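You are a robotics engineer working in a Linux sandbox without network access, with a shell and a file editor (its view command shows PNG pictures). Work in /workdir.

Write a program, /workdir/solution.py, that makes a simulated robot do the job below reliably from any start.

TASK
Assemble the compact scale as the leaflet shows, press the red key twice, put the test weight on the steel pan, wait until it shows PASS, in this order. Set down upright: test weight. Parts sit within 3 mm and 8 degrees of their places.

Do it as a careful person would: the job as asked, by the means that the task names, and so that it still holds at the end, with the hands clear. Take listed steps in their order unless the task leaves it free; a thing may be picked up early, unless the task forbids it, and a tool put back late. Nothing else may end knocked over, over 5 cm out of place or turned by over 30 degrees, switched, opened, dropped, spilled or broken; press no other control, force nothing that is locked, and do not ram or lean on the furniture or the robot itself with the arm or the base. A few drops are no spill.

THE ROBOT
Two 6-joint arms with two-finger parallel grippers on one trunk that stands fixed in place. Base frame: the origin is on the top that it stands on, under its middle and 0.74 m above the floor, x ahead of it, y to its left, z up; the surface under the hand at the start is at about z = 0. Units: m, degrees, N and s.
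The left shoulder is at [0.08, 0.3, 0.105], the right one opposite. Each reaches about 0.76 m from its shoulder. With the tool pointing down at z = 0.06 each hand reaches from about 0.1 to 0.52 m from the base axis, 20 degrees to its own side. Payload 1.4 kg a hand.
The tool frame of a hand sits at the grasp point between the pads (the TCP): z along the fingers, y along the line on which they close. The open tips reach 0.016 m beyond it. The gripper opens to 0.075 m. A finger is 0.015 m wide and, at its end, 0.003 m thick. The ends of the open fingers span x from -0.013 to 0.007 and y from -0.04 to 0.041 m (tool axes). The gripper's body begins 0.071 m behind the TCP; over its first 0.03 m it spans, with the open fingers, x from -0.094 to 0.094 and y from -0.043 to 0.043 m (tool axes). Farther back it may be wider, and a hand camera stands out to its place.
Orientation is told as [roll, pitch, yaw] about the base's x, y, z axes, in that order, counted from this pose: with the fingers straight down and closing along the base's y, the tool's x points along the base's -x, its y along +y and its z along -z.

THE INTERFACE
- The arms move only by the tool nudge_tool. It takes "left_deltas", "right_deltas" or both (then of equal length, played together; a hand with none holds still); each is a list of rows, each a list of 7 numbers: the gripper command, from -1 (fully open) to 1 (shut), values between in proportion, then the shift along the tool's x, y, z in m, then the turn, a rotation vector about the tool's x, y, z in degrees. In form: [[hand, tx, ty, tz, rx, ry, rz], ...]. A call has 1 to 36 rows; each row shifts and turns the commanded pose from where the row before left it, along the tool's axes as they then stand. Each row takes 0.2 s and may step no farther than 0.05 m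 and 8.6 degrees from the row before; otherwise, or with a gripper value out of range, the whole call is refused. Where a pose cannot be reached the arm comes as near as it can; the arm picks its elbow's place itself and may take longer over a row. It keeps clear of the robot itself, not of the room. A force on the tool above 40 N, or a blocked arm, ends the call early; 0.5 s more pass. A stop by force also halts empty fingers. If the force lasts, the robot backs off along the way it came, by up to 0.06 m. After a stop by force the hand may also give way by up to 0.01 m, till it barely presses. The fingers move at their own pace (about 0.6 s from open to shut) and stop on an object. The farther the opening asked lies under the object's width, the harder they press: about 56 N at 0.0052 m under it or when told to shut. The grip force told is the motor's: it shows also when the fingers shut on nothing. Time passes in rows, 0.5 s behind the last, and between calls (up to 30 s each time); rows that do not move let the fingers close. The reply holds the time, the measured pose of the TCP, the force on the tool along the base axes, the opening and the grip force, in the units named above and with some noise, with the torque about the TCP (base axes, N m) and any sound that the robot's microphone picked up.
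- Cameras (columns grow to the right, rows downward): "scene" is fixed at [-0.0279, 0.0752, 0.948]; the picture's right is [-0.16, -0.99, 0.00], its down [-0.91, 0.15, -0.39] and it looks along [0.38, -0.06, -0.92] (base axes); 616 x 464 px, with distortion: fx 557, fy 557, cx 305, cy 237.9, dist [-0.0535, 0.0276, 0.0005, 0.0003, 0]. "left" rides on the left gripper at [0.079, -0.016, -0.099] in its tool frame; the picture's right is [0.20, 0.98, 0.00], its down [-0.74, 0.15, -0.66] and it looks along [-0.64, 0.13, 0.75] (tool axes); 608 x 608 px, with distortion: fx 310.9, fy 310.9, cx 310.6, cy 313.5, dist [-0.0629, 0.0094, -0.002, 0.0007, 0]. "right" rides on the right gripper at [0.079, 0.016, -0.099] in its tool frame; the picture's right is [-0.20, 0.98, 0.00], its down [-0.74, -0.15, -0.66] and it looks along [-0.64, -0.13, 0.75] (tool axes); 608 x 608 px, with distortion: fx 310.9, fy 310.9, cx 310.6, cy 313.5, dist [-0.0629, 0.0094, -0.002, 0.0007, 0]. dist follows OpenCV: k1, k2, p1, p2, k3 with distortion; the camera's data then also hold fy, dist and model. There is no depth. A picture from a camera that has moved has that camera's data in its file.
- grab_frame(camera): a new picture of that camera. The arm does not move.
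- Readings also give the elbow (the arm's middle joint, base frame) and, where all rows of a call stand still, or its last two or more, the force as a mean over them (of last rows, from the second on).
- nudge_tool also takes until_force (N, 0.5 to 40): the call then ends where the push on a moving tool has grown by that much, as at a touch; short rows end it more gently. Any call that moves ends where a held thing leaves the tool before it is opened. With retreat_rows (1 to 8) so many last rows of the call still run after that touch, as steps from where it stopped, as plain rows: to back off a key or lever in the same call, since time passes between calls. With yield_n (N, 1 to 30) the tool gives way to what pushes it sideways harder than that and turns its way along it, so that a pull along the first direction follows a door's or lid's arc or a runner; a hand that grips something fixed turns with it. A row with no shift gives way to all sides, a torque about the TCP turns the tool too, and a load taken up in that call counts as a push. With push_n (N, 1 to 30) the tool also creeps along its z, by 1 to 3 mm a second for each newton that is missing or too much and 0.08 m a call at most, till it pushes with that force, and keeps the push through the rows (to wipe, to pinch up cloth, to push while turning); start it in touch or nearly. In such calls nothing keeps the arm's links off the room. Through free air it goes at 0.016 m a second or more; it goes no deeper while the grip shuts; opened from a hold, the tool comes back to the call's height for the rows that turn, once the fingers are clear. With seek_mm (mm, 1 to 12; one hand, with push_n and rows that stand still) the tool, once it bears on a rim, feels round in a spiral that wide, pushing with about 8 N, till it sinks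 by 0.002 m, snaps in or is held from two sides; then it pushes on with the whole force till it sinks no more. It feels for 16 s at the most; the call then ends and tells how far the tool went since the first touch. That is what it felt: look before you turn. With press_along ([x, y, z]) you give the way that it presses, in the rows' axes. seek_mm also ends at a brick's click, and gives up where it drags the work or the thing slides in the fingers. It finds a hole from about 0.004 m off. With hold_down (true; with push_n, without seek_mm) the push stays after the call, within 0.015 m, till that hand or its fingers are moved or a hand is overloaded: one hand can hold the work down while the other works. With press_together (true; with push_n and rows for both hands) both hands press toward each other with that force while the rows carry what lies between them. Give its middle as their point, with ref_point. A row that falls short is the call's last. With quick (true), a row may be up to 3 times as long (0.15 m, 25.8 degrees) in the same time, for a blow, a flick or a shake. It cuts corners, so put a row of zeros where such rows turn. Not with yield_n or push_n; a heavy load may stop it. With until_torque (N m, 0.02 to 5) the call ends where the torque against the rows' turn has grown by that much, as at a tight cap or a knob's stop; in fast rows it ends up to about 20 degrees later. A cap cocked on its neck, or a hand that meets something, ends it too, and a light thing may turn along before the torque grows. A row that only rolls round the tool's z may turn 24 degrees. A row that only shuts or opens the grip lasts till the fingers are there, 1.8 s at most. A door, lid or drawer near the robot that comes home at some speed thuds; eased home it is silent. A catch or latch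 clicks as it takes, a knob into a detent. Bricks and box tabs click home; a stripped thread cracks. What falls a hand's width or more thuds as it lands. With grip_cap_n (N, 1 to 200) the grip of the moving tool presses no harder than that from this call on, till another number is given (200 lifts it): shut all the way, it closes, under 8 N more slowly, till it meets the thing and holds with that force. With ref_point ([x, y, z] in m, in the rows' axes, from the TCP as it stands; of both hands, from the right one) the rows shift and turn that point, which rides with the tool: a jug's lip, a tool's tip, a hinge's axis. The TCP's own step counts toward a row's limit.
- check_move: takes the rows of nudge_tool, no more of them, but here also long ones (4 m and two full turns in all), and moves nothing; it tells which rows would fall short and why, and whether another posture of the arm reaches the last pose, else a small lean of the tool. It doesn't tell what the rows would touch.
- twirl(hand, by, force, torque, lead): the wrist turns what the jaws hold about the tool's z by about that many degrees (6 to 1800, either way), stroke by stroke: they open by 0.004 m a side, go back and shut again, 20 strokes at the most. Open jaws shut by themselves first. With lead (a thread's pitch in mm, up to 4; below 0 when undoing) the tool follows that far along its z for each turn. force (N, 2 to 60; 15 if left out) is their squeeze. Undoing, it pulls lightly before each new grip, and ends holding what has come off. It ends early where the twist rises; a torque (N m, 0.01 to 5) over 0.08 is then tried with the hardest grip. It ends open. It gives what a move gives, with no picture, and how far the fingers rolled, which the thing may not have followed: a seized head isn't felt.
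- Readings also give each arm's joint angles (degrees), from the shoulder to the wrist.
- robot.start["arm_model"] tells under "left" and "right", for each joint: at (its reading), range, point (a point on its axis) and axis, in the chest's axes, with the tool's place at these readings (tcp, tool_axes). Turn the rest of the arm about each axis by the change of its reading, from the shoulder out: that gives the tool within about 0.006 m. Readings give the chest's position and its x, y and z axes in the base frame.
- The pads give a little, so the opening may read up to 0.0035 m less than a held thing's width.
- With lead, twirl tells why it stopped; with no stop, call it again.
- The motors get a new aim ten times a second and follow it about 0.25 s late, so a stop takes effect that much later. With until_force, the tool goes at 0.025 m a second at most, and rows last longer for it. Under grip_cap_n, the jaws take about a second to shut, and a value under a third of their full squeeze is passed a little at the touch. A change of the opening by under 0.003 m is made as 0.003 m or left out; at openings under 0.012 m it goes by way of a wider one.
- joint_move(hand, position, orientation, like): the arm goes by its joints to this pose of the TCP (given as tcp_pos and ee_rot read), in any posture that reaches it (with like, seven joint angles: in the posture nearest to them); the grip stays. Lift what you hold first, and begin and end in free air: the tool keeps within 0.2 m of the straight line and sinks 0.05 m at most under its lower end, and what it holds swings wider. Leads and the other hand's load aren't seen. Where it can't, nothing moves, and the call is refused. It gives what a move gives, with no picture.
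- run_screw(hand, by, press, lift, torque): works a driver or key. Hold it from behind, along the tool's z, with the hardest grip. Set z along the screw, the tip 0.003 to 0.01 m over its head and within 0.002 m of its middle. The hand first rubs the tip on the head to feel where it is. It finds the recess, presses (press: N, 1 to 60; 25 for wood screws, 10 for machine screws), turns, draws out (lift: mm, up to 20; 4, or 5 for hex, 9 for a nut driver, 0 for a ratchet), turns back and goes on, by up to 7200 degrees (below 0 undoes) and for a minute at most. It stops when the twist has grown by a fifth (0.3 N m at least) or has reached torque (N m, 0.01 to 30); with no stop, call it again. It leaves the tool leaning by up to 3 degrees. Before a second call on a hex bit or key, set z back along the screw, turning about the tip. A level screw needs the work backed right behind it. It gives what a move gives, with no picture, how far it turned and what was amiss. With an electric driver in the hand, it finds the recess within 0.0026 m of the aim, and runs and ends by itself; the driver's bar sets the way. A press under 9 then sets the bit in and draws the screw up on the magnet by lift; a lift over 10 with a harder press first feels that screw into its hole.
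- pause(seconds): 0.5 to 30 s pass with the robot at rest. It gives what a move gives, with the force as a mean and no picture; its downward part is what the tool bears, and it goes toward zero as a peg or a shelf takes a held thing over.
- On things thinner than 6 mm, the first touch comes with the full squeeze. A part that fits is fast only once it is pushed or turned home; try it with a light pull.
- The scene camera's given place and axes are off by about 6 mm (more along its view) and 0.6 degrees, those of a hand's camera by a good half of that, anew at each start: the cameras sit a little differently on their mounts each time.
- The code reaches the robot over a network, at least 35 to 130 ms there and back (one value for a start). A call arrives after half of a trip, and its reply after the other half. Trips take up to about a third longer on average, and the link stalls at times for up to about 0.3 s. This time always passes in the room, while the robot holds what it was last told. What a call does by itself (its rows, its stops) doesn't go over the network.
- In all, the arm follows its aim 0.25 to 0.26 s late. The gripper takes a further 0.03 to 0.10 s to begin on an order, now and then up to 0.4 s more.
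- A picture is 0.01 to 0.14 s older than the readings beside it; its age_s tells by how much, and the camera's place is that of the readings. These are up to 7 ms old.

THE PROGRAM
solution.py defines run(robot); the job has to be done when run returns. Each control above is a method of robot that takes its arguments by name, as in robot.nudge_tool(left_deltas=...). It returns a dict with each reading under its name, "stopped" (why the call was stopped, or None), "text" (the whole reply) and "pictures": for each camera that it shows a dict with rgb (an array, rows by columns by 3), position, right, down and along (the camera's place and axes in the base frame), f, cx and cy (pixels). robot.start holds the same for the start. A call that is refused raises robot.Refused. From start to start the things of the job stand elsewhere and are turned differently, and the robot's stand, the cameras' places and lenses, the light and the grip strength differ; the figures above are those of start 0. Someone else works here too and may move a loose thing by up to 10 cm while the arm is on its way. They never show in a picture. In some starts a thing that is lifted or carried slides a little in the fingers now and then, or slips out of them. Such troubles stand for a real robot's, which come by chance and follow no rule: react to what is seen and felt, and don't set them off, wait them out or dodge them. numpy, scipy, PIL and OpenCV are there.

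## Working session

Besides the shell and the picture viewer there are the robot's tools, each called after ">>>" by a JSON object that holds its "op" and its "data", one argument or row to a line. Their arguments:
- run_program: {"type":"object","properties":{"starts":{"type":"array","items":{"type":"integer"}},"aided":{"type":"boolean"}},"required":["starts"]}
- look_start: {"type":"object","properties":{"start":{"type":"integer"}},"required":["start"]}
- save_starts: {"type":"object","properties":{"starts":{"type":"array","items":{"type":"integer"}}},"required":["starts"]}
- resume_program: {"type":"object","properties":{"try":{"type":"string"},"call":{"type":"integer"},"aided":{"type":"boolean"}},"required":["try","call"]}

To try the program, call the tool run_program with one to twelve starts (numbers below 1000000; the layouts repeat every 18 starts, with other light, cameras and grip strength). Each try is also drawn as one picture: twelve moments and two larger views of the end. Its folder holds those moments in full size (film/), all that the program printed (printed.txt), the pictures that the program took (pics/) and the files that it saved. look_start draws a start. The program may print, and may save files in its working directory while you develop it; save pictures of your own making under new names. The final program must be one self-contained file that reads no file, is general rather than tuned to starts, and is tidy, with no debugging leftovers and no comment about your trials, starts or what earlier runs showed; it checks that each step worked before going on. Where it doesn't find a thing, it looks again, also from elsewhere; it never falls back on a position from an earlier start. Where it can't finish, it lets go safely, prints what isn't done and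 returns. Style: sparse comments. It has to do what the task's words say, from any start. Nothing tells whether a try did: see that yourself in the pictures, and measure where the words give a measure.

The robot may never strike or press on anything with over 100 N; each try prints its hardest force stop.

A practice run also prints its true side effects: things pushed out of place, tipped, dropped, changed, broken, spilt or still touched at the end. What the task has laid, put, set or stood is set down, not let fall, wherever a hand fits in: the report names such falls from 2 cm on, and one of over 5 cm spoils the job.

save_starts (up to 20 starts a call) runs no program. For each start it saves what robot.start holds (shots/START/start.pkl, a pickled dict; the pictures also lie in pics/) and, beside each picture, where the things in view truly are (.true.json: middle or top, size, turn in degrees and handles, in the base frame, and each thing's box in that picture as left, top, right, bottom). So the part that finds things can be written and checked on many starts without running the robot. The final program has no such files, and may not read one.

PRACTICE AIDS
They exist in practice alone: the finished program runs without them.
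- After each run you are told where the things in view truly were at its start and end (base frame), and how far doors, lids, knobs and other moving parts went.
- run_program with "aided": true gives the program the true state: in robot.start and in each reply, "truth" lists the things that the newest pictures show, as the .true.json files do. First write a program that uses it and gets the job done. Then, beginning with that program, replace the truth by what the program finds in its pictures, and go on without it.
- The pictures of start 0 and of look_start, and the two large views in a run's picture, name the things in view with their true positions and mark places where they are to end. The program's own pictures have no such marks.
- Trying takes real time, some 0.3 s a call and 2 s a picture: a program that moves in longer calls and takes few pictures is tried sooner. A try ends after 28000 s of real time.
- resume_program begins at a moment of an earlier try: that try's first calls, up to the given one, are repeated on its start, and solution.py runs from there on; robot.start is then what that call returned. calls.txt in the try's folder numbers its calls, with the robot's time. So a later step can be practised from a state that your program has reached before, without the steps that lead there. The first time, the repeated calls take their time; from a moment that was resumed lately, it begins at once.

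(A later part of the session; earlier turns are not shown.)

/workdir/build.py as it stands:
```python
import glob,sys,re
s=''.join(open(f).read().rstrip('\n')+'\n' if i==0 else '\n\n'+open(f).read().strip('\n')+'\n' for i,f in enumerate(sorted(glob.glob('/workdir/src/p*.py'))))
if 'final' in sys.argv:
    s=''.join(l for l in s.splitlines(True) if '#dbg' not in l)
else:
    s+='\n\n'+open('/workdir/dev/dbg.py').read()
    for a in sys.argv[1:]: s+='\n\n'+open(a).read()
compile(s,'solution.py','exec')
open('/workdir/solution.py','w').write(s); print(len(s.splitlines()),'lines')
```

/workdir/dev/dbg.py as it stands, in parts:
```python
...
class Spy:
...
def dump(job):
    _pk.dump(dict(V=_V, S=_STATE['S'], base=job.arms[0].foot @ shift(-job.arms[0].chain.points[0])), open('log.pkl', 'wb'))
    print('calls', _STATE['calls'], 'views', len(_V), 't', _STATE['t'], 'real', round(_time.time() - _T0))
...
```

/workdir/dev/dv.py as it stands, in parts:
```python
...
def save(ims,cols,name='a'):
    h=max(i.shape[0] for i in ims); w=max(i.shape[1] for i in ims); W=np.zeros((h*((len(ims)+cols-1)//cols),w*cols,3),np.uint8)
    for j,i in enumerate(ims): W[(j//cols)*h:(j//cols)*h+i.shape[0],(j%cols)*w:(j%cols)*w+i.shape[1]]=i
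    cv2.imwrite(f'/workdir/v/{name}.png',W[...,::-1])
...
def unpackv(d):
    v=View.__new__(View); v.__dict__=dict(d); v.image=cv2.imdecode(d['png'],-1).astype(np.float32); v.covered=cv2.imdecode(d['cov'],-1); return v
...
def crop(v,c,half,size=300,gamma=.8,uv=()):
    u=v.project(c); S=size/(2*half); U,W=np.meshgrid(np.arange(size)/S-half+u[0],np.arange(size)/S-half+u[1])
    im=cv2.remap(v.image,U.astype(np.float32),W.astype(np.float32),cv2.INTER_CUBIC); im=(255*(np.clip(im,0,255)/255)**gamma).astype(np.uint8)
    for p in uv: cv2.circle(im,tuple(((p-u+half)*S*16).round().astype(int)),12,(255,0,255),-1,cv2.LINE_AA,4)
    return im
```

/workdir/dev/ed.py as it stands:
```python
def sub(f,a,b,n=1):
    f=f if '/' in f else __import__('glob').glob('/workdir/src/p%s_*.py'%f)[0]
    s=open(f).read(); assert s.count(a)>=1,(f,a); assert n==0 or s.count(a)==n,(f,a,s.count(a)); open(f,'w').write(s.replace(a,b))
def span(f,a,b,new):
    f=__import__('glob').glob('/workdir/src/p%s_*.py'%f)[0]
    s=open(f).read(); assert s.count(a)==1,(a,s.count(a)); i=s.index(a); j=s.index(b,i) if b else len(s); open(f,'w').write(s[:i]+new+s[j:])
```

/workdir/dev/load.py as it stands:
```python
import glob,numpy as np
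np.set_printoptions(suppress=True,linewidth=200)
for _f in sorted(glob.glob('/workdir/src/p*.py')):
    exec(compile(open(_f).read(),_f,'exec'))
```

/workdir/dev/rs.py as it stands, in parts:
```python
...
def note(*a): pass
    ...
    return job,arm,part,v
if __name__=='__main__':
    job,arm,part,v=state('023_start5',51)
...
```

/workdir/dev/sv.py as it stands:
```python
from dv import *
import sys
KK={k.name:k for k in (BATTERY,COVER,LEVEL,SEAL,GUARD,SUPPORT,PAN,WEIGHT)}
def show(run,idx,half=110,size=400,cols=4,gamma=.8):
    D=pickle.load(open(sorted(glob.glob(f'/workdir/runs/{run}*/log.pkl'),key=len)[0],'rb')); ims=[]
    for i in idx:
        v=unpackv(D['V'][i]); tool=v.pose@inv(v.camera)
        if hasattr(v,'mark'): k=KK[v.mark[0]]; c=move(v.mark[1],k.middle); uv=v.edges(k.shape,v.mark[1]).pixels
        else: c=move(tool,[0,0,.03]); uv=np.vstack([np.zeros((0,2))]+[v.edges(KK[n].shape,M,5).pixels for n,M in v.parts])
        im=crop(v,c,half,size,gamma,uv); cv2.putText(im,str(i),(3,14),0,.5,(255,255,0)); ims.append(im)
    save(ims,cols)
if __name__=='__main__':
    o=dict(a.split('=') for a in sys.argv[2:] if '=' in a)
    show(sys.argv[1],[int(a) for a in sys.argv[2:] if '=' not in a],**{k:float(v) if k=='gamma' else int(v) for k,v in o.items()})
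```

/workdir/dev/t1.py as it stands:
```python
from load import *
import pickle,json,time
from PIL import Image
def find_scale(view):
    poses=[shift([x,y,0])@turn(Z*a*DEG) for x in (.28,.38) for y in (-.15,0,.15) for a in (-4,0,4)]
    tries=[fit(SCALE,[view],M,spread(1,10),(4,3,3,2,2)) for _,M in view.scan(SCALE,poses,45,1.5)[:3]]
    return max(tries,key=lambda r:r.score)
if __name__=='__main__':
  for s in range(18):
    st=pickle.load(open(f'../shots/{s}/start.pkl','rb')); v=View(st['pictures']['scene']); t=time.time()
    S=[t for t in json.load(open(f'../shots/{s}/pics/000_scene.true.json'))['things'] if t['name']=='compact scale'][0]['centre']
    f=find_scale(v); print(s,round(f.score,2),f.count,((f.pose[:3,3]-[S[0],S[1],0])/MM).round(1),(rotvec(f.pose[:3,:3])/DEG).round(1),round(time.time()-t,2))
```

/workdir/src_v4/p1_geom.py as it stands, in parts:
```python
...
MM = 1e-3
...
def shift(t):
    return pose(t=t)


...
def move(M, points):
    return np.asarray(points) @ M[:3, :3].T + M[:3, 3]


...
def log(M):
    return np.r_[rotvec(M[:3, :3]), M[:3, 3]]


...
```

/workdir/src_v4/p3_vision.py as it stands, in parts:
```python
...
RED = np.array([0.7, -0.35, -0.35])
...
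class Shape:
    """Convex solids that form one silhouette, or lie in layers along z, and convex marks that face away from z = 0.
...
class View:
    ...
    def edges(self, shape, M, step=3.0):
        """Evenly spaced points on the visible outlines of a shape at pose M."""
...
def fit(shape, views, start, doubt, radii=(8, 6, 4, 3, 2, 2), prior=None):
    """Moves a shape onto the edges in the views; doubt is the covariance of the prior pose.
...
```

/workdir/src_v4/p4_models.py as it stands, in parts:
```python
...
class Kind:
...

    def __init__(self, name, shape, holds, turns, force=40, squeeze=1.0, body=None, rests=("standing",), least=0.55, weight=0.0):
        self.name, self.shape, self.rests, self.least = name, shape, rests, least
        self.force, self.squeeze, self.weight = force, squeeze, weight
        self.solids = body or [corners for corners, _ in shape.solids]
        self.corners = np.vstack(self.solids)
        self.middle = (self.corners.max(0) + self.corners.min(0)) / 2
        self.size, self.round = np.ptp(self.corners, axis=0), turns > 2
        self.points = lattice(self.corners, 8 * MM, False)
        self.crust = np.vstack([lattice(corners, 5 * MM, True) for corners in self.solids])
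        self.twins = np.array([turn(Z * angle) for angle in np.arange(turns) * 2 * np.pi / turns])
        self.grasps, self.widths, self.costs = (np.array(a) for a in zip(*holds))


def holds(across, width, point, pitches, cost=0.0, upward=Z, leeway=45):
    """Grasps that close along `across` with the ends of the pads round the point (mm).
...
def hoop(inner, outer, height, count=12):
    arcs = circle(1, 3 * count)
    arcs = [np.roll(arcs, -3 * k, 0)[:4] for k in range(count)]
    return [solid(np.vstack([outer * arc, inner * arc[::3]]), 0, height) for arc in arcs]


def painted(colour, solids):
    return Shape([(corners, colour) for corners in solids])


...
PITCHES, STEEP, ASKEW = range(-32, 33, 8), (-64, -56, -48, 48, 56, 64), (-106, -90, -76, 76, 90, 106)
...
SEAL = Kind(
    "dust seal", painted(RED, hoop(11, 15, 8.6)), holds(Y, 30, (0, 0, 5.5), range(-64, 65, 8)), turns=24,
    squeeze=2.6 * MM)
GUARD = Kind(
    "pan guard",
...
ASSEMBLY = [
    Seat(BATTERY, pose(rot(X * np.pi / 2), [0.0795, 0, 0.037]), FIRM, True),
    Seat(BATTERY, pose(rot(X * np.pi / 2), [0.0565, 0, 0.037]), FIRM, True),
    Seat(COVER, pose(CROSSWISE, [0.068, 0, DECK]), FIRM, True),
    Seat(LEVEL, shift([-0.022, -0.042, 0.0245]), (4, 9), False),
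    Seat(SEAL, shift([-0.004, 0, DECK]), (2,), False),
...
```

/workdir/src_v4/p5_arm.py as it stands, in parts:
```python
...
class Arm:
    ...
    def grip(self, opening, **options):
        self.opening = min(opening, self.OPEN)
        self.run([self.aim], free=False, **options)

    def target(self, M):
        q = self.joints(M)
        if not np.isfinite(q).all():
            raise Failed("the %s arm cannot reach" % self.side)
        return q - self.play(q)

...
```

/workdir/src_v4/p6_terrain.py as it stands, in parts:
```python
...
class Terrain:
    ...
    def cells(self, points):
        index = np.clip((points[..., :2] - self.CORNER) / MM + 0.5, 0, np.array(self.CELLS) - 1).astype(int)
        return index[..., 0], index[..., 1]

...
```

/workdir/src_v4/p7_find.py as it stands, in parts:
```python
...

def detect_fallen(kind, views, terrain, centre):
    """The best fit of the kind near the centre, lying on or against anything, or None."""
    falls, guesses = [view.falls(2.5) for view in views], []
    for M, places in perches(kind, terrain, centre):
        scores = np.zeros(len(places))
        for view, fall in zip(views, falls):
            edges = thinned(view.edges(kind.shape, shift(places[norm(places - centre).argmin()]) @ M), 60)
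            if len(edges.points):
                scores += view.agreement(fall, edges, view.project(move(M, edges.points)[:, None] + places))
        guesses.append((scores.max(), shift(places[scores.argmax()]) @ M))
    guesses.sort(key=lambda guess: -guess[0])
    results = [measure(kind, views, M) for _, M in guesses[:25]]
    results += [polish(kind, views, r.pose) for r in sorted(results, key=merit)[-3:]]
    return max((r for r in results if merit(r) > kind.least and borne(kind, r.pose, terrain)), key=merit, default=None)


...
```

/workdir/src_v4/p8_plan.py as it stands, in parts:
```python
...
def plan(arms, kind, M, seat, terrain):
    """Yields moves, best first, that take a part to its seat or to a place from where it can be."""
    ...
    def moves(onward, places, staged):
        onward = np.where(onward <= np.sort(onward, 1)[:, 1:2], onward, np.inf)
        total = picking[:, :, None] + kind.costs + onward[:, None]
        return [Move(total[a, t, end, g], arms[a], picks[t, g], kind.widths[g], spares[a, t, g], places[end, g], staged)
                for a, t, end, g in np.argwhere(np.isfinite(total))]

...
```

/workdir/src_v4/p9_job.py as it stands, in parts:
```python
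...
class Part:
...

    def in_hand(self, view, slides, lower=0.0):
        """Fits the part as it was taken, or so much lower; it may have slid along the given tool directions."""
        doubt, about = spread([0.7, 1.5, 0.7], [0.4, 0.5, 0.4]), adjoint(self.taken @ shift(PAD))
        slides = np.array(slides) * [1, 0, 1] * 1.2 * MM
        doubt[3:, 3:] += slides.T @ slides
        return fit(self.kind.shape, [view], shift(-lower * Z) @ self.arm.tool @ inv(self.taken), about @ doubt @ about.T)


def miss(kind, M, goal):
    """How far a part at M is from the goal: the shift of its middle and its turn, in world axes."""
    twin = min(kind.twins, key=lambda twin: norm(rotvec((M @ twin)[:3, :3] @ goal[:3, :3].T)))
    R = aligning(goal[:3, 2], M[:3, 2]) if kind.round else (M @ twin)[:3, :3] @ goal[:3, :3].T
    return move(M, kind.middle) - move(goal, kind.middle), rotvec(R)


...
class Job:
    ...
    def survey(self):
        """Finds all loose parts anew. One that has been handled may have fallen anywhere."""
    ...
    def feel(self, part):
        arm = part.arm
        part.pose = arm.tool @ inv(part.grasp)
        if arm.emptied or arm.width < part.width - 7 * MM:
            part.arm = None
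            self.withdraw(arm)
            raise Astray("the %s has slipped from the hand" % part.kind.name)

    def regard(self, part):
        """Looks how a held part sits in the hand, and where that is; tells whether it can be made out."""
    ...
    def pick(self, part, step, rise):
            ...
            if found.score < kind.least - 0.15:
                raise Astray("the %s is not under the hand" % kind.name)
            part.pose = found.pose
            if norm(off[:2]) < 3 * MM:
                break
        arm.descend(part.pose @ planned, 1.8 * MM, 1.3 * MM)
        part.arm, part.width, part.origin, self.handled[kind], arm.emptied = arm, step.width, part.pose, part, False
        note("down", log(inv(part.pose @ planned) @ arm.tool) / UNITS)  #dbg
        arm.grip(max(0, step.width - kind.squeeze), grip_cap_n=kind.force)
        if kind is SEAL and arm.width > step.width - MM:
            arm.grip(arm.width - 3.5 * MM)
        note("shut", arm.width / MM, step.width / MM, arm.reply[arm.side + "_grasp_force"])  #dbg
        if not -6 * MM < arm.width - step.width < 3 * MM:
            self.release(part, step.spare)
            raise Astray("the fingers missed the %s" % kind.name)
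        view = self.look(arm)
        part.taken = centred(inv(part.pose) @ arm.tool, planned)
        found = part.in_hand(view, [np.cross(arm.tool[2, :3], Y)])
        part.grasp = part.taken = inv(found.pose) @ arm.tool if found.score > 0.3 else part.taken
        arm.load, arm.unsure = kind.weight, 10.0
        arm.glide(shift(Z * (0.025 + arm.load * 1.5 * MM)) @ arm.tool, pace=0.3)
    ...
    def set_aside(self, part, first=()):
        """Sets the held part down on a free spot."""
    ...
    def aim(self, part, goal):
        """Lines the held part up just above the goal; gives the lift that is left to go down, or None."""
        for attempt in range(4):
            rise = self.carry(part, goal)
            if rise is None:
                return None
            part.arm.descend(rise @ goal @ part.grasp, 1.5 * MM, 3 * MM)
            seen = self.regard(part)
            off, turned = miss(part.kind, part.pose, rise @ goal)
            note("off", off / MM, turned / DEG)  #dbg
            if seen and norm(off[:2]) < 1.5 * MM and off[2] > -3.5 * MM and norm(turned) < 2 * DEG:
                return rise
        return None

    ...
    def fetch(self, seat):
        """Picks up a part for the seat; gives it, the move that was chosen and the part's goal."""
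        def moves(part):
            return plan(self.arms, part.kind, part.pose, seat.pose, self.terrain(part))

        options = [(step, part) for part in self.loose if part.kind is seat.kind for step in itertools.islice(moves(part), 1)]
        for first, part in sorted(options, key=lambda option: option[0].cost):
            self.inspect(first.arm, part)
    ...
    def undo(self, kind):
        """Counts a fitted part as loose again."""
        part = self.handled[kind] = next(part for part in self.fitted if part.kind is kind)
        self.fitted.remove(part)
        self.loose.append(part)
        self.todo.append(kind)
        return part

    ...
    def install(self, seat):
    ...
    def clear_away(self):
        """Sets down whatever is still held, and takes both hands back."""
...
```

```bash
cd /workdir/dev && python3 - <<'E'
from ed import *
sub('4','force=40, squeeze=1.0, body=None','force=40, give=0.0, body=None')
sub('4','self.force, self.squeeze, self.weight = force, squeeze, weight','self.force, self.give, self.weight = force, give, weight')
sub('4','''    "dust seal", painted(RED, hoop(11, 15, 8.6)), holds(Y, 30, (0, 0, 5.5), range(-64, 65, 8)), turns=24,
    squeeze=2.6 * MM)''','''    "dust seal", painted(RED, hoop(11, 15, 8.6)),
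    holds(Y, 30, (0, 0, 5.5), range(-64, 65, 8)) + holds(Y, 30, (0, 0, 7), PITCHES, 2.0),
    turns=24, force=2, give=9 * MM, rests=("standing", "lying"))''')
sub('5','''    def target(self, M):''','''    def clasp(self, force):
        """Shuts the fingers until they rest on something with that force."""
        for _ in range(4):
            before = self.width
            self.grip(0, grip_cap_n=force)
            if before - self.width < MM:
                break

    def target(self, M):''')
sub('9','''        arm.grip(max(0, step.width - kind.squeeze), grip_cap_n=kind.force)
        if kind is SEAL and arm.width > step.width - MM:
            arm.grip(arm.width - 3.5 * MM)
''','''        arm.clasp(kind.force)
''')
sub('9','if not -6 * MM < arm.width - step.width < 3 * MM:','if not -6 * MM - kind.give < arm.width - step.width < 3 * MM:')
sub('9','arm.width < part.width - 7 * MM:','arm.width < part.width - part.kind.give - 7 * MM:')
sub('9','''    def in_hand(self, view''','''    def squashed(self):
        """The part's shape between the fingers."""
        if not self.kind.give:
            return self.kind.shape
        across, share = self.taken[:3, 1], max(0, 1 - (self.arm.width + MM) / self.width)
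        return Shape([(corners - share * np.outer(corners @ across, across), colour) for corners, colour in self.kind.shape.solids])

    def in_hand(self, view''')
sub('9','return fit(self.kind.shape, [view], shift(-lower','return fit(self.squashed(), [view], shift(-lower')
sub('9','            seen = self.regard(part)\n            off, turned = miss(part.kind, part.pose, goal)','            seen = self.regard(part) or not seat.snaps\n            off, turned = miss(part.kind, part.pose, goal)')
sub('7','''def detect_fallen(''','''def grounded(kind, M, terrain):
    """The pose M, lifted out of the ground if it seems a little sunk in it."""
    crust = move(M, kind.crust)
    foot = crust[crust[:, 2] < crust[:, 2].min() + MM]
    sunk = np.median(terrain.heights[terrain.cells(foot)] - foot[:, 2])
    return shift(sunk * Z) @ M if 0 < sunk < 2.5 * MM else M


def detect_fallen(''')
sub('9','''        def moves(part):
            return plan(self.arms, part.kind, part.pose, seat.pose, self.terrain(part))
''','''        def moves(part):
            terrain = self.terrain(part)
            part.pose = grounded(part.kind, part.pose, terrain)
            return plan(self.arms, part.kind, part.pose, seat.pose, terrain)
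''')
E
cat > e_seal2.py <<'E'
def run(robot):
    robot=Spy(robot); job=Job(robot); _STATE['job']=job
    try:
        job.survey()
        for cap in (2,1,3,2):
            SEAL.force=cap; note('CAP',cap)
            job.install(ASSEMBLY[4])
            job.undo(SEAL); part=job.fetch(ASSEMBLY[4])[0]; job.set_aside(part)
        job.clear_away()
    finally: dump(job)
E
cd .. && python3 build.py dev/e_seal2.py
```

```text
1815 lines
```

>>> {"op": "run_program", "data": {
  "starts": [6,1,2],
  "aided": true
}}

```text
start 6: the program ran to its end; ended at 636 s after 421 calls; force stops 0; side effects: none; picture: runs/030_start6/film.png
truly, at the start (base frame, m): dust seal middle [0.287, -0.088, 0.014], turned 73.0 degrees; steel pan middle [0.402, -0.116, 0.014], turned -18.0 degrees; pan guard middle [0.389, -0.236, 0.018], turned -16.0 degrees; penlight battery middle [0.172, 0.057, 0.013], turned -6.0 degrees; penlight battery middle [0.25, 0.184, 0.016], turned -166.0 degrees; battery cover middle [0.436, 0.15, 0.018], turned -105.0 degrees; bubble level middle [0.169, 0.097, 0.008], turned -88.0 degrees; pan support middle [0.17, -0.24, 0.009], turned 46.0 degrees; red key middle [0.255, -0.032, 0.031], slid to -0.0 (shut 0.0, open 0.002); test weight middle [0.281, -0.175, 0.042], turned 73.0 degrees; steel pan top [0.402, -0.116, 0.019], turned -18.0 degrees; compact scale middle [0.318, 0.002, 0.03], turned -90.0 degrees; grey key middle [0.232, -0.032, 0.031], slid to -0.0 (shut 0.0, open 0.002); scale job board middle [0.318, 0.002, 0.012], turned -90.0 degrees; leaflet middle [0.578, 0.002, 0.133], turned -90.0 degrees
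truly, at the end (base frame, m): dust seal middle [0.316, -0.102, 0.014], turned -98.0 degrees; steel pan middle [0.402, -0.116, 0.014], turned -18.0 degrees; pan guard middle [0.389, -0.236, 0.018], turned -16.0 degrees; penlight battery middle [0.172, 0.057, 0.013], turned -6.0 degrees; penlight battery middle [0.25, 0.184, 0.016], turned -166.0 degrees; battery cover middle [0.436, 0.15, 0.018], turned -105.0 degrees; bubble level middle [0.169, 0.097, 0.008], turned -88.0 degrees; pan support middle [0.169, -0.241, 0.008], turned 46.0 degrees; red key middle [0.255, -0.032, 0.031], slid to -0.0 (shut 0.0, open 0.002); test weight middle [0.281, -0.175, 0.042], turned 73.0 degrees; steel pan top [0.402, -0.116, 0.019], turned -18.0 degrees; compact scale middle [0.318, 0.002, 0.03], turned -90.0 degrees; grey key middle [0.232, -0.032, 0.031], slid to -0.0 (shut 0.0, open 0.002); scale job board middle [0.318, 0.002, 0.012], turned -90.0 degrees; leaflet middle [0.578, 0.002, 0.133], turned -90.0 degrees
truly, parts that move: red key slides from 0 (shut) to 2 (open) mm: -0 at the start, -0 to -0 on the way, -0 at the end; grey key slides from 0 (shut) to 2 (open) mm: -0 at the start, -0 to -0 on the way, -0 at the end
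Looking again: there is no way to take the dust seal.
calls 421 views 109 t 635.6 real 805

start 1: the program ran to its end; ended at 723 s after 410 calls; force stops 0; side effects: none; picture: runs/030_start1/film.png
truly, at the start (base frame, m): dust seal middle [0.186, 0.159, 0.014], turned 114.0 degrees; steel pan middle [0.363, -0.123, 0.014], turned -90.0 degrees; pan guard middle [0.334, -0.227, 0.018], turned 63.0 degrees; penlight battery middle [0.323, 0.24, 0.016], turned 5.0 degrees; penlight battery middle [0.192, 0.256, 0.016], turned -9.0 degrees; battery cover middle [0.388, 0.117, 0.018], turned -115.0 degrees; bubble level middle [0.256, 0.273, 0.008], turned -180.0 degrees; pan support middle [0.265, -0.101, 0.016], turned 82.0 degrees; red key middle [0.255, -0.032, 0.031], slid to -0.0 (shut 0.0, open 0.002); test weight middle [0.222, -0.233, 0.042], turned -14.0 degrees; steel pan top [0.363, -0.123, 0.019], turned -90.0 degrees; compact scale middle [0.318, 0.002, 0.03], turned -90.0 degrees; scale job board middle [0.318, 0.002, 0.012], turned -90.0 degrees; grey key middle [0.232, -0.032, 0.031], slid to -0.0 (shut 0.0, open 0.002); leaflet middle [0.579, 0.009, 0.133], turned -90.0 degrees; duster middle [0.568, 0.702, 0.021], its own corners [[0.507, 0.675, 0.001], [0.473, 0.751, 0.004], [0.582, 0.651, 0.042], [0.623, 0.618, 0.001]], 21% lying open
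truly, at the end (base frame, m): dust seal middle [0.314, 0.002, 0.034], turned -162.0 degrees; steel pan middle [0.363, -0.123, 0.014], turned -90.0 degrees; pan guard middle [0.334, -0.227, 0.018], turned 63.0 degrees; penlight battery middle [0.323, 0.24, 0.016], turned 5.0 degrees; penlight battery middle [0.192, 0.256, 0.016], turned -9.0 degrees; battery cover middle [0.388, 0.117, 0.018], turned -115.0 degrees; bubble level middle [0.256, 0.273, 0.008], turned -180.0 degrees; pan support middle [0.265, -0.101, 0.016], turned 82.0 degrees; red key middle [0.255, -0.032, 0.031], slid to -0.0 (shut 0.0, open 0.002); test weight middle [0.222, -0.233, 0.042], turned -14.0 degrees; steel pan top [0.363, -0.123, 0.019], turned -90.0 degrees; compact scale middle [0.318, 0.002, 0.03], turned -90.0 degrees; grey key middle [0.232, -0.032, 0.031], slid to -0.0 (shut 0.0, open 0.002); scale job board middle [0.318, 0.002, 0.012], turned -90.0 degrees; leaflet middle [0.579, 0.009, 0.133], turned -90.0 degrees; duster middle [0.568, 0.702, 0.021], its own corners [[0.507, 0.675, 0.001], [0.473, 0.751, 0.004], [0.582, 0.651, 0.042], [0.623, 0.618, 0.001]], 21% lying open
truly, parts that move: red key slides from 0 (shut) to 2 (open) mm: -0 at the start, -0 to -0 on the way, -0 at the end; grey key slides from 0 (shut) to 2 (open) mm: -0 at the start, -0 to -0 on the way, -0 at the end
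Looking again: there is no way to take the dust seal.
Looking again: there is no way to take the dust seal.
Looking again: there is no way to take the dust seal.
Looking again: there is no way to take the dust seal.
calls 410 views 112 t 722.7 real 1013

start 2: the program ran to its end; ended at 680 s after 395 calls; force stops 0; side effects: none; picture: runs/030_start2/film.png
truly, at the start (base frame, m): dust seal middle [0.358, 0.211, 0.014], turned 103.0 degrees; steel pan middle [0.413, -0.173, 0.014], turned -90.0 degrees; pan guard middle [0.464, -0.296, 0.018], turned -134.0 degrees; penlight battery middle [0.177, -0.016, 0.007], turned 143.0 degrees; penlight battery middle [0.268, 0.26, 0.007], turned 34.0 degrees; battery cover middle [0.392, 0.133, 0.018], turned -165.0 degrees; bubble level middle [0.224, 0.145, 0.008], turned -81.0 degrees; pan support middle [0.247, -0.277, 0.016], turned 144.0 degrees; red key middle [0.305, -0.082, 0.031], slid to -0.0 (shut 0.0, open 0.002); test weight middle [0.335, -0.286, 0.042], turned -171.0 degrees; steel pan top [0.413, -0.173, 0.019], turned -90.0 degrees; compact scale middle [0.368, -0.048, 0.03], turned -90.0 degrees; grey key middle [0.282, -0.082, 0.031], slid to -0.0 (shut 0.0, open 0.002); scale job board middle [0.368, -0.048, 0.012], turned -90.0 degrees; leaflet middle [0.628, -0.048, 0.133], turned -90.0 degrees; duster middle [0.618, 0.652, 0.021], its own corners [[0.557, 0.625, 0.001], [0.523, 0.701, 0.004], [0.632, 0.601, 0.042], [0.673, 0.568, 0.001]], 21% lying open
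truly, at the end (base frame, m): dust seal middle [0.364, -0.048, 0.034], turned -135.0 degrees; steel pan middle [0.413, -0.173, 0.014], turned -90.0 degrees; pan guard middle [0.464, -0.296, 0.018], turned -134.0 degrees; penlight battery middle [0.177, -0.016, 0.007], turned 143.0 degrees; penlight battery middle [0.268, 0.26, 0.007], turned 34.0 degrees; battery cover middle [0.392, 0.133, 0.018], turned -165.0 degrees; bubble level middle [0.224, 0.145, 0.008], turned -81.0 degrees; pan support middle [0.247, -0.277, 0.016], turned 144.0 degrees; red key middle [0.305, -0.082, 0.031], slid to -0.0 (shut 0.0, open 0.002); test weight middle [0.335, -0.286, 0.042], turned -171.0 degrees; steel pan top [0.413, -0.173, 0.019], turned -90.0 degrees; compact scale middle [0.368, -0.048, 0.03], turned -90.0 degrees; grey key middle [0.282, -0.082, 0.031], slid to -0.0 (shut 0.0, open 0.002); scale job board middle [0.368, -0.048, 0.012], turned -90.0 degrees; leaflet middle [0.628, -0.048, 0.133], turned -90.0 degrees; duster middle [0.618, 0.652, 0.021], its own corners [[0.557, 0.625, 0.001], [0.523, 0.701, 0.004], [0.632, 0.601, 0.042], [0.673, 0.568, 0.001]], 21% lying open
truly, parts that move: red key slides from 0 (shut) to 2 (open) mm: -0 at the start, -0 to -0 on the way, -0 at the end; grey key slides from 0 (shut) to 2 (open) mm: -0 at the start, -0 to -0 on the way, -0 at the end
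Looking again: there is no way to take the dust seal.
Looking again: there is no way to take the dust seal.
Looking again: there is no way to take the dust seal.
calls 395 views 108 t 680.1 real 897
```

```bash
cd /workdir && for s in 6 1 2; do echo == $s; grep -E "CAP|shut|held|within|SEATED|DONE|ASTRAY|aside|!!|found dust|search" runs/030_start$s/log.txt | cut -d' ' -f2- | sed -E 's/held (True|False) [0-9.]+/held/' | cut -c1-118 | head -62; done
```

```text
== 6
v19 found dust seal 0.77 err[-0.2 -0.1 -0.2] tilt 0
v19 CAP 2
v22 shut 21.00 30.00 5.00
v24 held 0.93 70 [-0.1 0.5 0.0 0.1 0.1 0.1] 21.00 err[0.7 -0.4 0.7] tilt 0
v25 held 0.78 56 [-0.1 0.8 -0.0 0.1 0.0 0.7] 21.00 err[0.2 0.6 0.2] tilt 2
v26 held 0.68 63 [-0.0 0.0 0.0 0.1 -0.0 0.7] 28.60 err[-0.4 0.5 -0.1] tilt 2
v26 within 6.50 [1.6 0.5 4.6] [-0.2 -0.7 0.0] [-3.3 -2.5 2.6] 
v27 held 0.62 57 [0.0 0.1 0.0 0.2 -0.0 0.9] 28.70 err[0.4 0.5 0.7] tilt 2
v27 within 4.00 [1.4 0.5 4.4] [-0.4 -0.4 0.0] [-1.9 -2.7 -0.1] 
v28 held 0.78 73 [-0.1 0.6 -0.1 0.2 -0.0 0.8] 28.70 err[-0.0 -0.1 0.2] tilt 2
v29 held 0.79 74 [-0.1 0.4 -0.1 0.2 -0.1 0.5] 28.70 err[-0.2 -0.2 0.4] tilt 2
v30 held 0.45 42 [-0.0 0.3 0.1 0.2 -0.2 0.3] 28.70 err[-0.0 0.0 0.1] tilt 2
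v30 within 6.50 [-0.0 0.0 0.8] [0.3 -0.1 0.0] [-0.6 -0.5 1.1] 
v31 held 0.36 34 [0.0 0.2 0.0 0.1 -0.1 0.6] 28.70 err[0.0 -0.1 0.3] tilt 1
v31 within 4.00 [0.0 -0.1 0.0] [0.1 -0.1 0.0] [0.3 -0.8 1.4] 
v33 SEATED dust seal 0.63 [0.0 -0.2 -0.6] [0.1 -0.7 0.0] 0.64 [0.1 -0.2 -0.8] err[0.0 -0.2 -0.3] tilt 0
v33 DONE dust seal
v36 shut 28.80 30.00 6.00
v38 held 0.60 52 [0.1 0.6 0.0 0.2 0.1 -0.3] 28.80 err[0.1 -0.1 0.6] tilt 0
v39 held 0.95 86 [-0.0 2.3 0.1 -0.1 0.0 -2.7] 28.70 err[-0.1 -0.2 1.2] tilt 2
v39 aside [-2.0 -106.0 13.0]
v39 CAP 1
v42 shut 26.00 30.00 2.00
v44 held 0.95 81 [0.0 0.2 -0.0 0.3 0.1 -0.4] 26.00 err[1.4 -0.4 -0.8] tilt 0
v45 held 0.82 72 [0.0 0.4 0.0 0.2 0.1 -0.3] 26.00 err[-0.7 0.5 -1.1] tilt 2
v46 held 0.71 67 [0.1 0.4 0.0 0.0 0.0 -0.1] 29.50 err[-0.1 0.8 -0.6] tilt 3
v46 within 6.50 [0.9 0.8 3.1] [0.1 -0.7 -0.0] [-5.4 -3.8 1.1] 
v47 held 0.53 51 [0.1 1.3 0.0 0.1 -0.2 0.1] 29.50 err[-1.0 0.3 -1.2] tilt 1
v47 within 4.00 [-1.0 0.3 -1.5] [0.4 0.6 0.0] [2.1 2.2 2.4] 
v49 SEATED dust seal 0.62 [-0.4 -0.1 -0.5] [-0.0 -1.0 0.0] 0.66 [-0.4 -0.1 -0.6] err[-0.4 -0.1 -0.2] tilt 0
v49 DONE dust seal
v52 shut 29.50 30.00 6.30
v54 held 0.91 82 [-0.1 0.3 0.0 0.3 -0.1 -0.5] 29.50 err[1.2 -0.0 -0.5] tilt 0
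v55 held 0.97 84 [0.1 -0.0 0.0 0.1 -0.1 -0.1] 29.50 err[-0.4 -0.3 0.4] tilt 2
v55 aside [-2.0 -106.0 9.0]
v55 CAP 3
v58 shut 20.30 30.00 6.70
v60 held 0.97 73 [-0.1 0.2 0.0 0.2 0.0 -0.3] 20.30 err[0.9 -0.5 -0.5] tilt 0
v61 held 0.88 64 [-0.1 0.8 0.0 0.0 0.0 -0.4] 20.30 err[-0.5 0.4 -1.2] tilt 2
v62 held 0.69 63 [-0.1 0.3 -0.0 -0.1 -0.2 -0.2] 28.60 err[-0.7 0.5 -0.8] tilt 3
v62 within 6.50 [2.3 -2.5 4.9] [-0.2 -0.8 0.0] [1.5 1.3 2.1] 
v63 held 0.89 84 [-0.2 0.4 0.0 -0.0 -0.1 -0.4] 28.80 err[-0.5 1.0 -0.7] tilt 2
v64 held 0.93 87 [-0.2 0.5 -0.0 -0.0 -0.1 -0.5] 28.80 err[-0.2 0.8 -0.7] tilt 2
v65 held 0.64 61 [-0.0 1.4 -0.0 -0.2 -0.3 -0.4] 28.80 err[-0.5 0.2 -1.3] tilt 0
v65 within 6.50 [2.5 0.2 4.4] [0.2 0.5 -0.0] [0.7 0.6 3.3] 
v66 held 0.63 58 [-0.1 1.4 -0.0 -0.1 -0.3 -0.5] 28.80 err[-0.5 0.3 -1.5] tilt 0
v66 within 4.00 [2.5 0.3 4.2] [0.1 0.6 -0.0] [-0.3 0.4 2.0] 
v67 held 0.81 75 [-0.1 0.9 -0.0 -0.2 -0.2 -0.6] 28.80 err[0.0 -0.4 -1.4] tilt 1
v68 held 0.87 82 [-0.1 1.4 -0.1 -0.1 -0.1 -0.6] 28.80 err[-0.4 0.3 -0.6] tilt 1
v69 held 0.69 66 [-0.1 1.6 -0.0 -0.2 -0.2 -0.5] 28.80 err[-0.3 0.5 -1.2] tilt 1
v69 within 6.50 [0.7 -0.3 3.5] [0.2 0.1 -0.0] [0.2 0.5 1.1] 
v70 held 0.66 64 [-0.1 1.6 -0.0 -0.1 -0.2 -0.7] 28.80 err[-0.8 -0.0 -1.2] tilt 1
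v70 within 4.00 [0.2 0.2 2.5] [0.4 0.2 -0.0] [-3.9 -4.9 0.6] 
v72 SEATED dust seal 0.65 [0.7 -1.0 1.2] [5.1 2.3 0.0] 0.68 [0.7 -1.0 1.4] err[-0.3 0.0 -0.5] tilt 10
v72 DONE dust seal
v75 shut 28.80 30.00 6.20
v77 held 0.59 54 [0.4 -1.3 0.1 0.2 -0.4 -0.6] 28.80 err[-0.3 0.4 1.0] tilt 1
v78 held 0.57 52 [0.4 -1.2 0.0 0.1 -0.4 -0.6] 28.80 err[-0.3 0.4 1.1] tilt 1
v78 aside [-3.7 -0.4 31.7]
v78 CAP 2
v78 ASTRAY there is no way to take the dust seal
v92 search [-3.7 -0.4 30.0] 4
== 1
v19 found dust seal 0.81 err[-0.5 0.1 -0.5] tilt 0
v19 CAP 2
v22 shut 22.80 30.00 3.80
v24 held 0.92 71 [0.0 0.5 0.0 0.2 -0.1 -0.3] 22.80 err[0.6 -0.9 -0.5] tilt 0
v25 held 0.94 73 [-0.1 1.1 -0.0 0.3 -0.1 -0.9] 22.80 err[0.2 0.4 -1.2] tilt 2
v26 held 0.94 74 [-0.1 1.1 0.0 0.4 -0.1 -0.7] 22.80 err[0.9 0.2 -1.3] tilt 3
v27 held 0.89 70 [-0.1 1.2 0.0 0.4 -0.1 -0.6] 22.80 err[0.0 1.0 -0.5] tilt 2
v28 held 0.69 67 [-0.1 0.9 -0.0 0.2 -0.1 -0.3] 29.40 err[-0.0 0.6 -0.3] tilt 2
v28 within 6.50 [-0.0 0.6 -0.6] [-0.3 0.2 0.0] [3.0 -3.3 3.1] 
v29 held 0.69 66 [-0.1 1.0 -0.0 0.2 -0.1 -0.3] 29.40 err[-0.0 0.6 -0.4] tilt 2
v29 within 4.00 [-0.0 0.6 -0.7] [-0.3 0.1 0.0] [-0.4 1.0 -0.3] 
v31 SEATED dust seal 0.69 [-0.4 -0.0 -0.5] [-0.3 -1.2 0.0] 0.70 [-0.3 0.0 -0.7] err[0.6 -0.0 -0.2] tilt 0
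v31 DONE dust seal
v34 shut 29.70 30.00 3.80
v36 held 0.90 94 [-0.2 -0.3 -0.1 0.1 0.1 -0.2] 29.70 err[0.7 -0.8 -0.1] tilt 1
v37 held 0.97 101 [-0.2 -0.4 -0.0 0.1 0.0 -0.3] 29.70 err[0.7 -0.7 -0.1] tilt 1
v37 aside [-4.2 -0.1 29.5]
v37 CAP 1
v37 ASTRAY there is no way to take the dust seal
v51 search [-4.2 -0.1 30.0] 4
v51 found dust seal 0.68 err[-0.1 -0.3 -0.3] tilt 0
v51 DONE dust seal
v54 shut 29.70 30.00 2.50
v56 held 0.95 91 [0.1 0.0 -0.1 0.3 -0.1 -0.5] 29.70 err[1.1 0.2 -0.3] tilt 0
v57 held 0.97 88 [0.1 0.5 -0.0 0.3 -0.2 -0.5] 29.70 err[0.4 0.2 -1.0] tilt 1
v57 aside [-4.2 -0.4 29.9]
v57 CAP 3
v57 ASTRAY there is no way to take the dust seal
v71 search [-4.2 -0.4 30.0] 4
v71 found dust seal 0.68 err[0.1 0.0 -0.1] tilt 0
v71 DONE dust seal
v74 shut 29.10 30.00 5.80
v76 held 0.91 93 [-0.3 -0.1 -0.0 0.0 0.1 -0.2] 29.10 err[0.5 -0.7 -0.2] tilt 1
v77 held 0.94 94 [-0.3 -0.1 -0.0 0.0 0.1 -0.2] 29.10 err[0.5 -0.7 -0.1] tilt 1
v77 aside [-3.8 -0.3 33.6]
v77 CAP 2
v77 ASTRAY there is no way to take the dust seal
v91 search [-3.8 -0.3 30.0] 4
v91 found dust seal 0.67 err[0.2 0.5 -0.0] tilt 0
v91 ASTRAY there is no way to take the dust seal
v105 search [-3.8 -0.3 30.0] 4
v105 found dust seal 0.70 err[0.2 0.5 -0.3] tilt 0
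v105 DONE dust seal
v108 shut 29.70 30.00 3.20
v110 held 0.90 91 [-0.1 -0.0 -0.0 0.1 0.1 -0.2] 29.70 err[0.5 -0.3 0.1] tilt 0
v111 held 0.92 94 [-0.1 -0.0 -0.0 0.0 0.1 -0.2] 29.70 err[0.6 -0.3 0.1] tilt 0
v111 aside [-3.7 0.2 33.6]
== 2
v19 found dust seal 0.91 err[-0.1 0.3 -0.7] tilt 0
v19 CAP 2
v22 shut 25.50 30.00 1.30
v24 held 0.98 87 [0.1 0.3 -0.0 0.2 -0.0 -0.6] 25.50 err[0.3 0.9 -1.0] tilt 0
v25 held 0.87 79 [0.1 0.1 -0.0 0.3 -0.2 -0.4] 25.50 err[0.3 0.7 0.5] tilt 2
v26 held 0.91 82 [0.0 -0.0 -0.0 0.3 -0.2 -0.1] 25.50 err[0.3 0.5 -0.5] tilt 2
v27 held 0.72 70 [-0.1 0.4 -0.0 0.0 -0.1 0.4] 28.90 err[-0.5 0.4 0.1] tilt 2
v27 within 6.50 [-0.5 -0.6 3.8] [0.0 -0.4 0.0] [0.6 -0.7 3.9] 
v28 held 0.72 71 [-0.0 0.7 0.0 0.1 -0.1 0.4] 28.90 err[-0.5 0.7 -0.0] tilt 1
v28 within 4.00 [-0.5 0.7 -0.3] [0.6 -0.8 0.0] [1.8 0.0 1.5] 
v30 SEATED dust seal 0.71 [-0.4 0.1 -0.3] [-0.0 -1.0 0.0] 0.74 [-0.4 0.1 -0.4] err[-0.4 0.1 -0.0] tilt 0
v30 DONE dust seal
v33 shut 28.90 30.00 5.10
v35 held 0.91 84 [-0.2 0.2 0.0 0.1 0.2 -0.1] 28.90 err[0.5 -0.1 -0.1] tilt 0
v36 held 0.90 78 [-0.1 0.4 -0.0 0.3 0.2 -0.5] 28.90 err[0.8 -0.5 -0.8] tilt 1
v36 aside [-4.1 -0.1 33.7]
v36 CAP 1
v36 ASTRAY there is no way to take the dust seal
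v50 search [-4.1 -0.1 30.0] 4
v50 found dust seal 0.75 err[-0.1 -0.0 -0.4] tilt 0
v50 DONE dust seal
v53 shut 29.30 30.00 5.80
v55 held 0.91 88 [-0.0 1.0 -0.0 0.2 0.2 -0.3] 29.30 err[-0.3 0.2 -0.3] tilt 0
v56 held 0.88 86 [0.0 0.9 -0.0 0.2 0.2 -0.4] 29.30 err[-0.1 -0.0 -0.0] tilt 0
v56 aside [-4.3 -0.3 33.7]
v56 CAP 3
v56 ASTRAY there is no way to take the dust seal
v70 search [-4.3 -0.3 30.0] 4
v70 found dust seal 0.74 err[0.2 0.5 -0.5] tilt 0
v70 ASTRAY there is no way to take the dust seal
v84 search [-4.3 -0.3 30.0] 4
v84 found dust seal 0.74 err[0.2 0.4 -0.2] tilt 0
v84 DONE dust seal
v87 shut 29.60 30.00 6.70
v89 held 0.95 88 [-0.1 0.5 0.0 0.3 0.1 -0.3] 29.60 err[0.7 -0.7 -0.6] tilt 1
v90 held 0.95 87 [-0.2 0.6 0.1 0.2 0.2 -0.3] 29.60 err[0.5 -0.8 -0.5] tilt 2
v90 aside [-32.0 -160.0 9.0]
v90 CAP 2
v93 shut 21.70 30.00 4.50
v95 held 0.84 63 [-0.1 0.4 -0.0 0.2 0.1 -0.4] 21.70 err[-0.0 -1.1 -0.5] tilt 0
v96 held 0.96 69 [0.0 0.3 0.1 0.2 0.0 -0.5] 21.70 err[-0.0 1.3 -0.1] tilt 2
v97 held 0.85 63 [-0.0 0.4 0.0 0.2 0.1 -0.6] 21.70 err[0.3 0.8 -0.9] tilt 2
v98 held 0.71 67 [0.0 -0.1 0.0 0.1 -0.1 -0.4] 28.90 err[-0.6 0.7 -0.6] tilt 2
v98 within 6.50 [-0.6 -0.3 3.1] [-0.4 -0.8 -0.0] [-3.5 -3.9 -0.2] 
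v99 held 0.64 59 [0.0 0.2 0.0 0.1 -0.1 -0.4] 28.90 err[0.4 0.9 -0.5] tilt 2
v99 within 4.00 [-0.6 0.9 -0.8] [0.2 -0.6 -0.0] [-0.3 -0.4 1.2] 
v101 SEATED dust seal 0.72 [-0.3 0.1 -0.5] [-0.2 -0.7 0.0] 0.72 [-0.3 0.1 -0.7] err[-0.3 0.1 -0.2] tilt 0
v101 DONE dust seal
v104 shut 28.90 30.00 6.00
v106 held 0.92 86 [-0.2 0.3 0.0 0.2 0.2 -0.2] 28.90 err[0.1 0.3 -0.2] tilt 0
v107 held 0.89 83 [-0.2 0.2 0.0 0.2 0.2 -0.2] 28.90 err[0.1 0.4 -0.1] tilt 0
v107 aside [-4.1 -0.1 33.6]
```

```bash
cd /workdir/dev && cat dv.py | head -30; cat rs.py | head -30; cat > s5.py <<'E'
from dv import *
import re
def cases(kind,runs):
    for f in sorted(sum([glob.glob('/workdir/runs/%s*/log.txt'%r) for r in runs],[])):
        L=[l for l in open(f) if 'SEATED '+kind.name in l]
        if not L or not glob.glob(f[:-3]+'pkl'): continue
        D=pickle.load(open(f[:-3]+'pkl','rb'))
        for l in L:
            i=int(l.split()[1][1:]); yield f.split('/')[-2],i,[unpackv(D['V'][k]) for k in (i-1,i)],l.split('tilt')[-1].strip()
if __name__=='__main__':
    C=list(cases(SEAL,['026','028','029','030'])); pickle.dump(C,open('/tmp/seal.pkl','wb')); print([(c[0],c[1],c[3]) for c in C])
    ims=[]
    for r,i,V,t in [c for c in C if c[0]=='030_start6' or c[0] in('029_start4',)][:4]:
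        for v in V: ims.append(crop(v,np.array([-.004,0,.035]),45,380,.8,v.edges(SEAL.shape,ASSEMBLY[4].pose,5).pixels))
    save(ims,4)
E
python3 s5.py
```

```text
from load import *
from t1 import find_scale
import pickle,time
def ori(arm,p,yaw,tilt,az=None):
    f=arm.foot[:3,3]
    az=np.arctan2(p[1]-f[1],p[0]-f[0]) if az is None else az*DEG
    return pose(rot(tilt*DEG*np.array([np.sin(az),-np.cos(az),0]))@rot(yaw*DEG*Z)@DOWN,p)
def go(arm,p,yaw,tilt,az=None):
    arm.fix=np.eye(4); q=arm.joints(ori(arm,np.array(p,float),yaw,tilt,az))
    if arm.chain.margin(q)<2*DEG: print('UNREACH',arm.side,p,yaw,tilt); return False
    if not arm.allows([q]): print('SELF',p,yaw,tilt); return False
    return arm.run([q,q])
def pack(v,**k):
    return dict(pic=dict(rgb=v.image.astype(np.uint8),f=v.focal[0],fy=v.focal[1],cx=v.centre[0],cy=v.centre[1],dist=v.dist,position=v.pose[:3,3],right=v.pose[:3,0],down=v.pose[:3,1],along=v.pose[:3,2]),side=v.arm.side,joints=v.joints,tool=v.pose@inv(v.arm.camera),width=v.arm.width,**k)
def setup(robot,L):
    f=find_scale(View(robot.start['pictures']['scene'])); S=f.pose; base=inv(pose(rot(Z*rotvec(S[:3,:3])[2]),S[:3,3]*[1,1,0]))
    arms=[Arm(robot,s,base) for s in SIDES]; park=[a.q.copy() for a in arms]
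    for a,sg,pk in zip(arms,(1,-1),park):
        for p,yaw,tilt,az in (((0,.04,.135),-80,20,-40),((-.04,-.0,.12),-140,15,-70),((0,-.02,.11),-30,25,-60),((.03,.03,.135),40,25,0),((.05,0,.11),10,10,-40),((0,0,.11),-90,25,-100)):
            if go(a,[p[0],p[1]*sg,p[2]],yaw*sg,tilt,az*sg):
                v=a.look(); before=v.pose; t=time.time(); ok=a.register(v); d=log(inv(before@inv(a.camera))@v.pose@inv(a.camera))
                print(a.side,ok,round(v.score,2),(d[:3]/DEG).round(2),(d[3:]/MM).round(1),round(time.time()-t,1)); L.append(pack(v,tag='cal'))
        a.run([pk])
    return arms,park
def unpack(l): return View(l['pic'])
def dots(v,uv,S=2,col=(255,0,255),im=None,gamma=1.0,r=10):
    if im is None: im=cv2.resize((255*(v.image/255)**gamma).astype(np.uint8),None,fx=S,fy=S,interpolation=cv2.INTER_CUBIC)
    for u in uv: cv2.circle(im,tuple(((u+.5)*S*16-8).round().astype(int)),r,col,-1,cv2.LINE_AA,4)
    return im
def save(ims,cols,name='a'):
from sv import *
def note(*a): pass
class Fake:
    Refused=Exception
    def __init__(s): s.start=pickle.load(open('/workdir/shots/5/start.pkl','rb'))
    def check_move(s,**k): return dict(text='')
def state(run,i):
    D=pickle.load(open(glob.glob(f'/workdir/runs/{run}/log.pkl')[0],'rb')); v=unpackv(D['V'][i])
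    job=Job.__new__(Job); R=Fake(); job.robot=R; job.arms=[Arm(R,s,D['base']) for s in SIDES]
    job.stand=[move(D['base'],c) for c in STAND]; job.clutter=[BODY,*FITTINGS,*PEGS,*job.stand]; job.unseen=[]; job.handled={}; job.fitted=[]
    job.loose=[Part(KK[n],M) for n,M in v.parts]
    for a in job.arms:
        for w in D['V'][:i+1]:
            if w['side']==a.side and w.get('known'): a.sightings.append((w['joints'],w['pose'],spread(.1,.5)))
        a.calibrate()
    arm=job.arms[SIDES.index(v.side)]; arm.q=v.joints-arm.play(v.joints); arm.aim=arm.q.copy(); arm.width=arm.opening=v.width
    arm.fix=v.pose@inv(v.camera)@inv(arm.tool)
    part=None
    if hasattr(v,'mark'):
        part=min([p for p in job.loose if p.kind.name==v.mark[0]],key=lambda p:norm(p.pose[:3,3]-v.mark[1][:3,3])); part.pose=v.mark[1]
        part.arm=arm; part.grasp=part.taken=inv(part.pose)@arm.tool; part.width=v.width+.001
    return job,arm,part,v
if __name__=='__main__':
    job,arm,part,v=state('023_start5',51)
    T=job.terrain(part); goal=ASSEMBLY[3].pose
    print(arm.q/DEG, arm.chain.low/DEG, arm.chain.high/DEG, arm.tool.round(3))
    print(T.gaps(arm.tool[None],part.bulk()))
    for inw in (0,.06):
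        for h in (0,.025,.05,.08):
            q=raised(arm,arm.tool,h,inw); print(inw,h,q is not None and (q/DEG).round(),q is not None and T.gaps((arm.fix@arm.place(q))[None],part.bulk()).round(3))
[('026_start11', 82, '0'), ('026_start13', 62, '0'), ('026_start14', 82, '0'), ('026_start2', 118, '0'), ('026_start9', 65, '0'), ('028_start12', 108, '0'), ('028_start16', 96, '10'), ('028_start17', 110, '0'), ('029_start1', 84, '0'), ('029_start10', 60, '0'), ('029_start21', 90, '0'), ('029_start23', 66, '0'), ('029_start4', 72, '0'), ('029_start8', 75, '0'), ('029_start9', 70, '0'), ('030_start1', 31, '0'), ('030_start2', 30, '0'), ('030_start2', 101, '0'), ('030_start6', 33, '0'), ('030_start6', 49, '0'), ('030_start6', 72, '10'), ('030_start6', 102, '0')]
```

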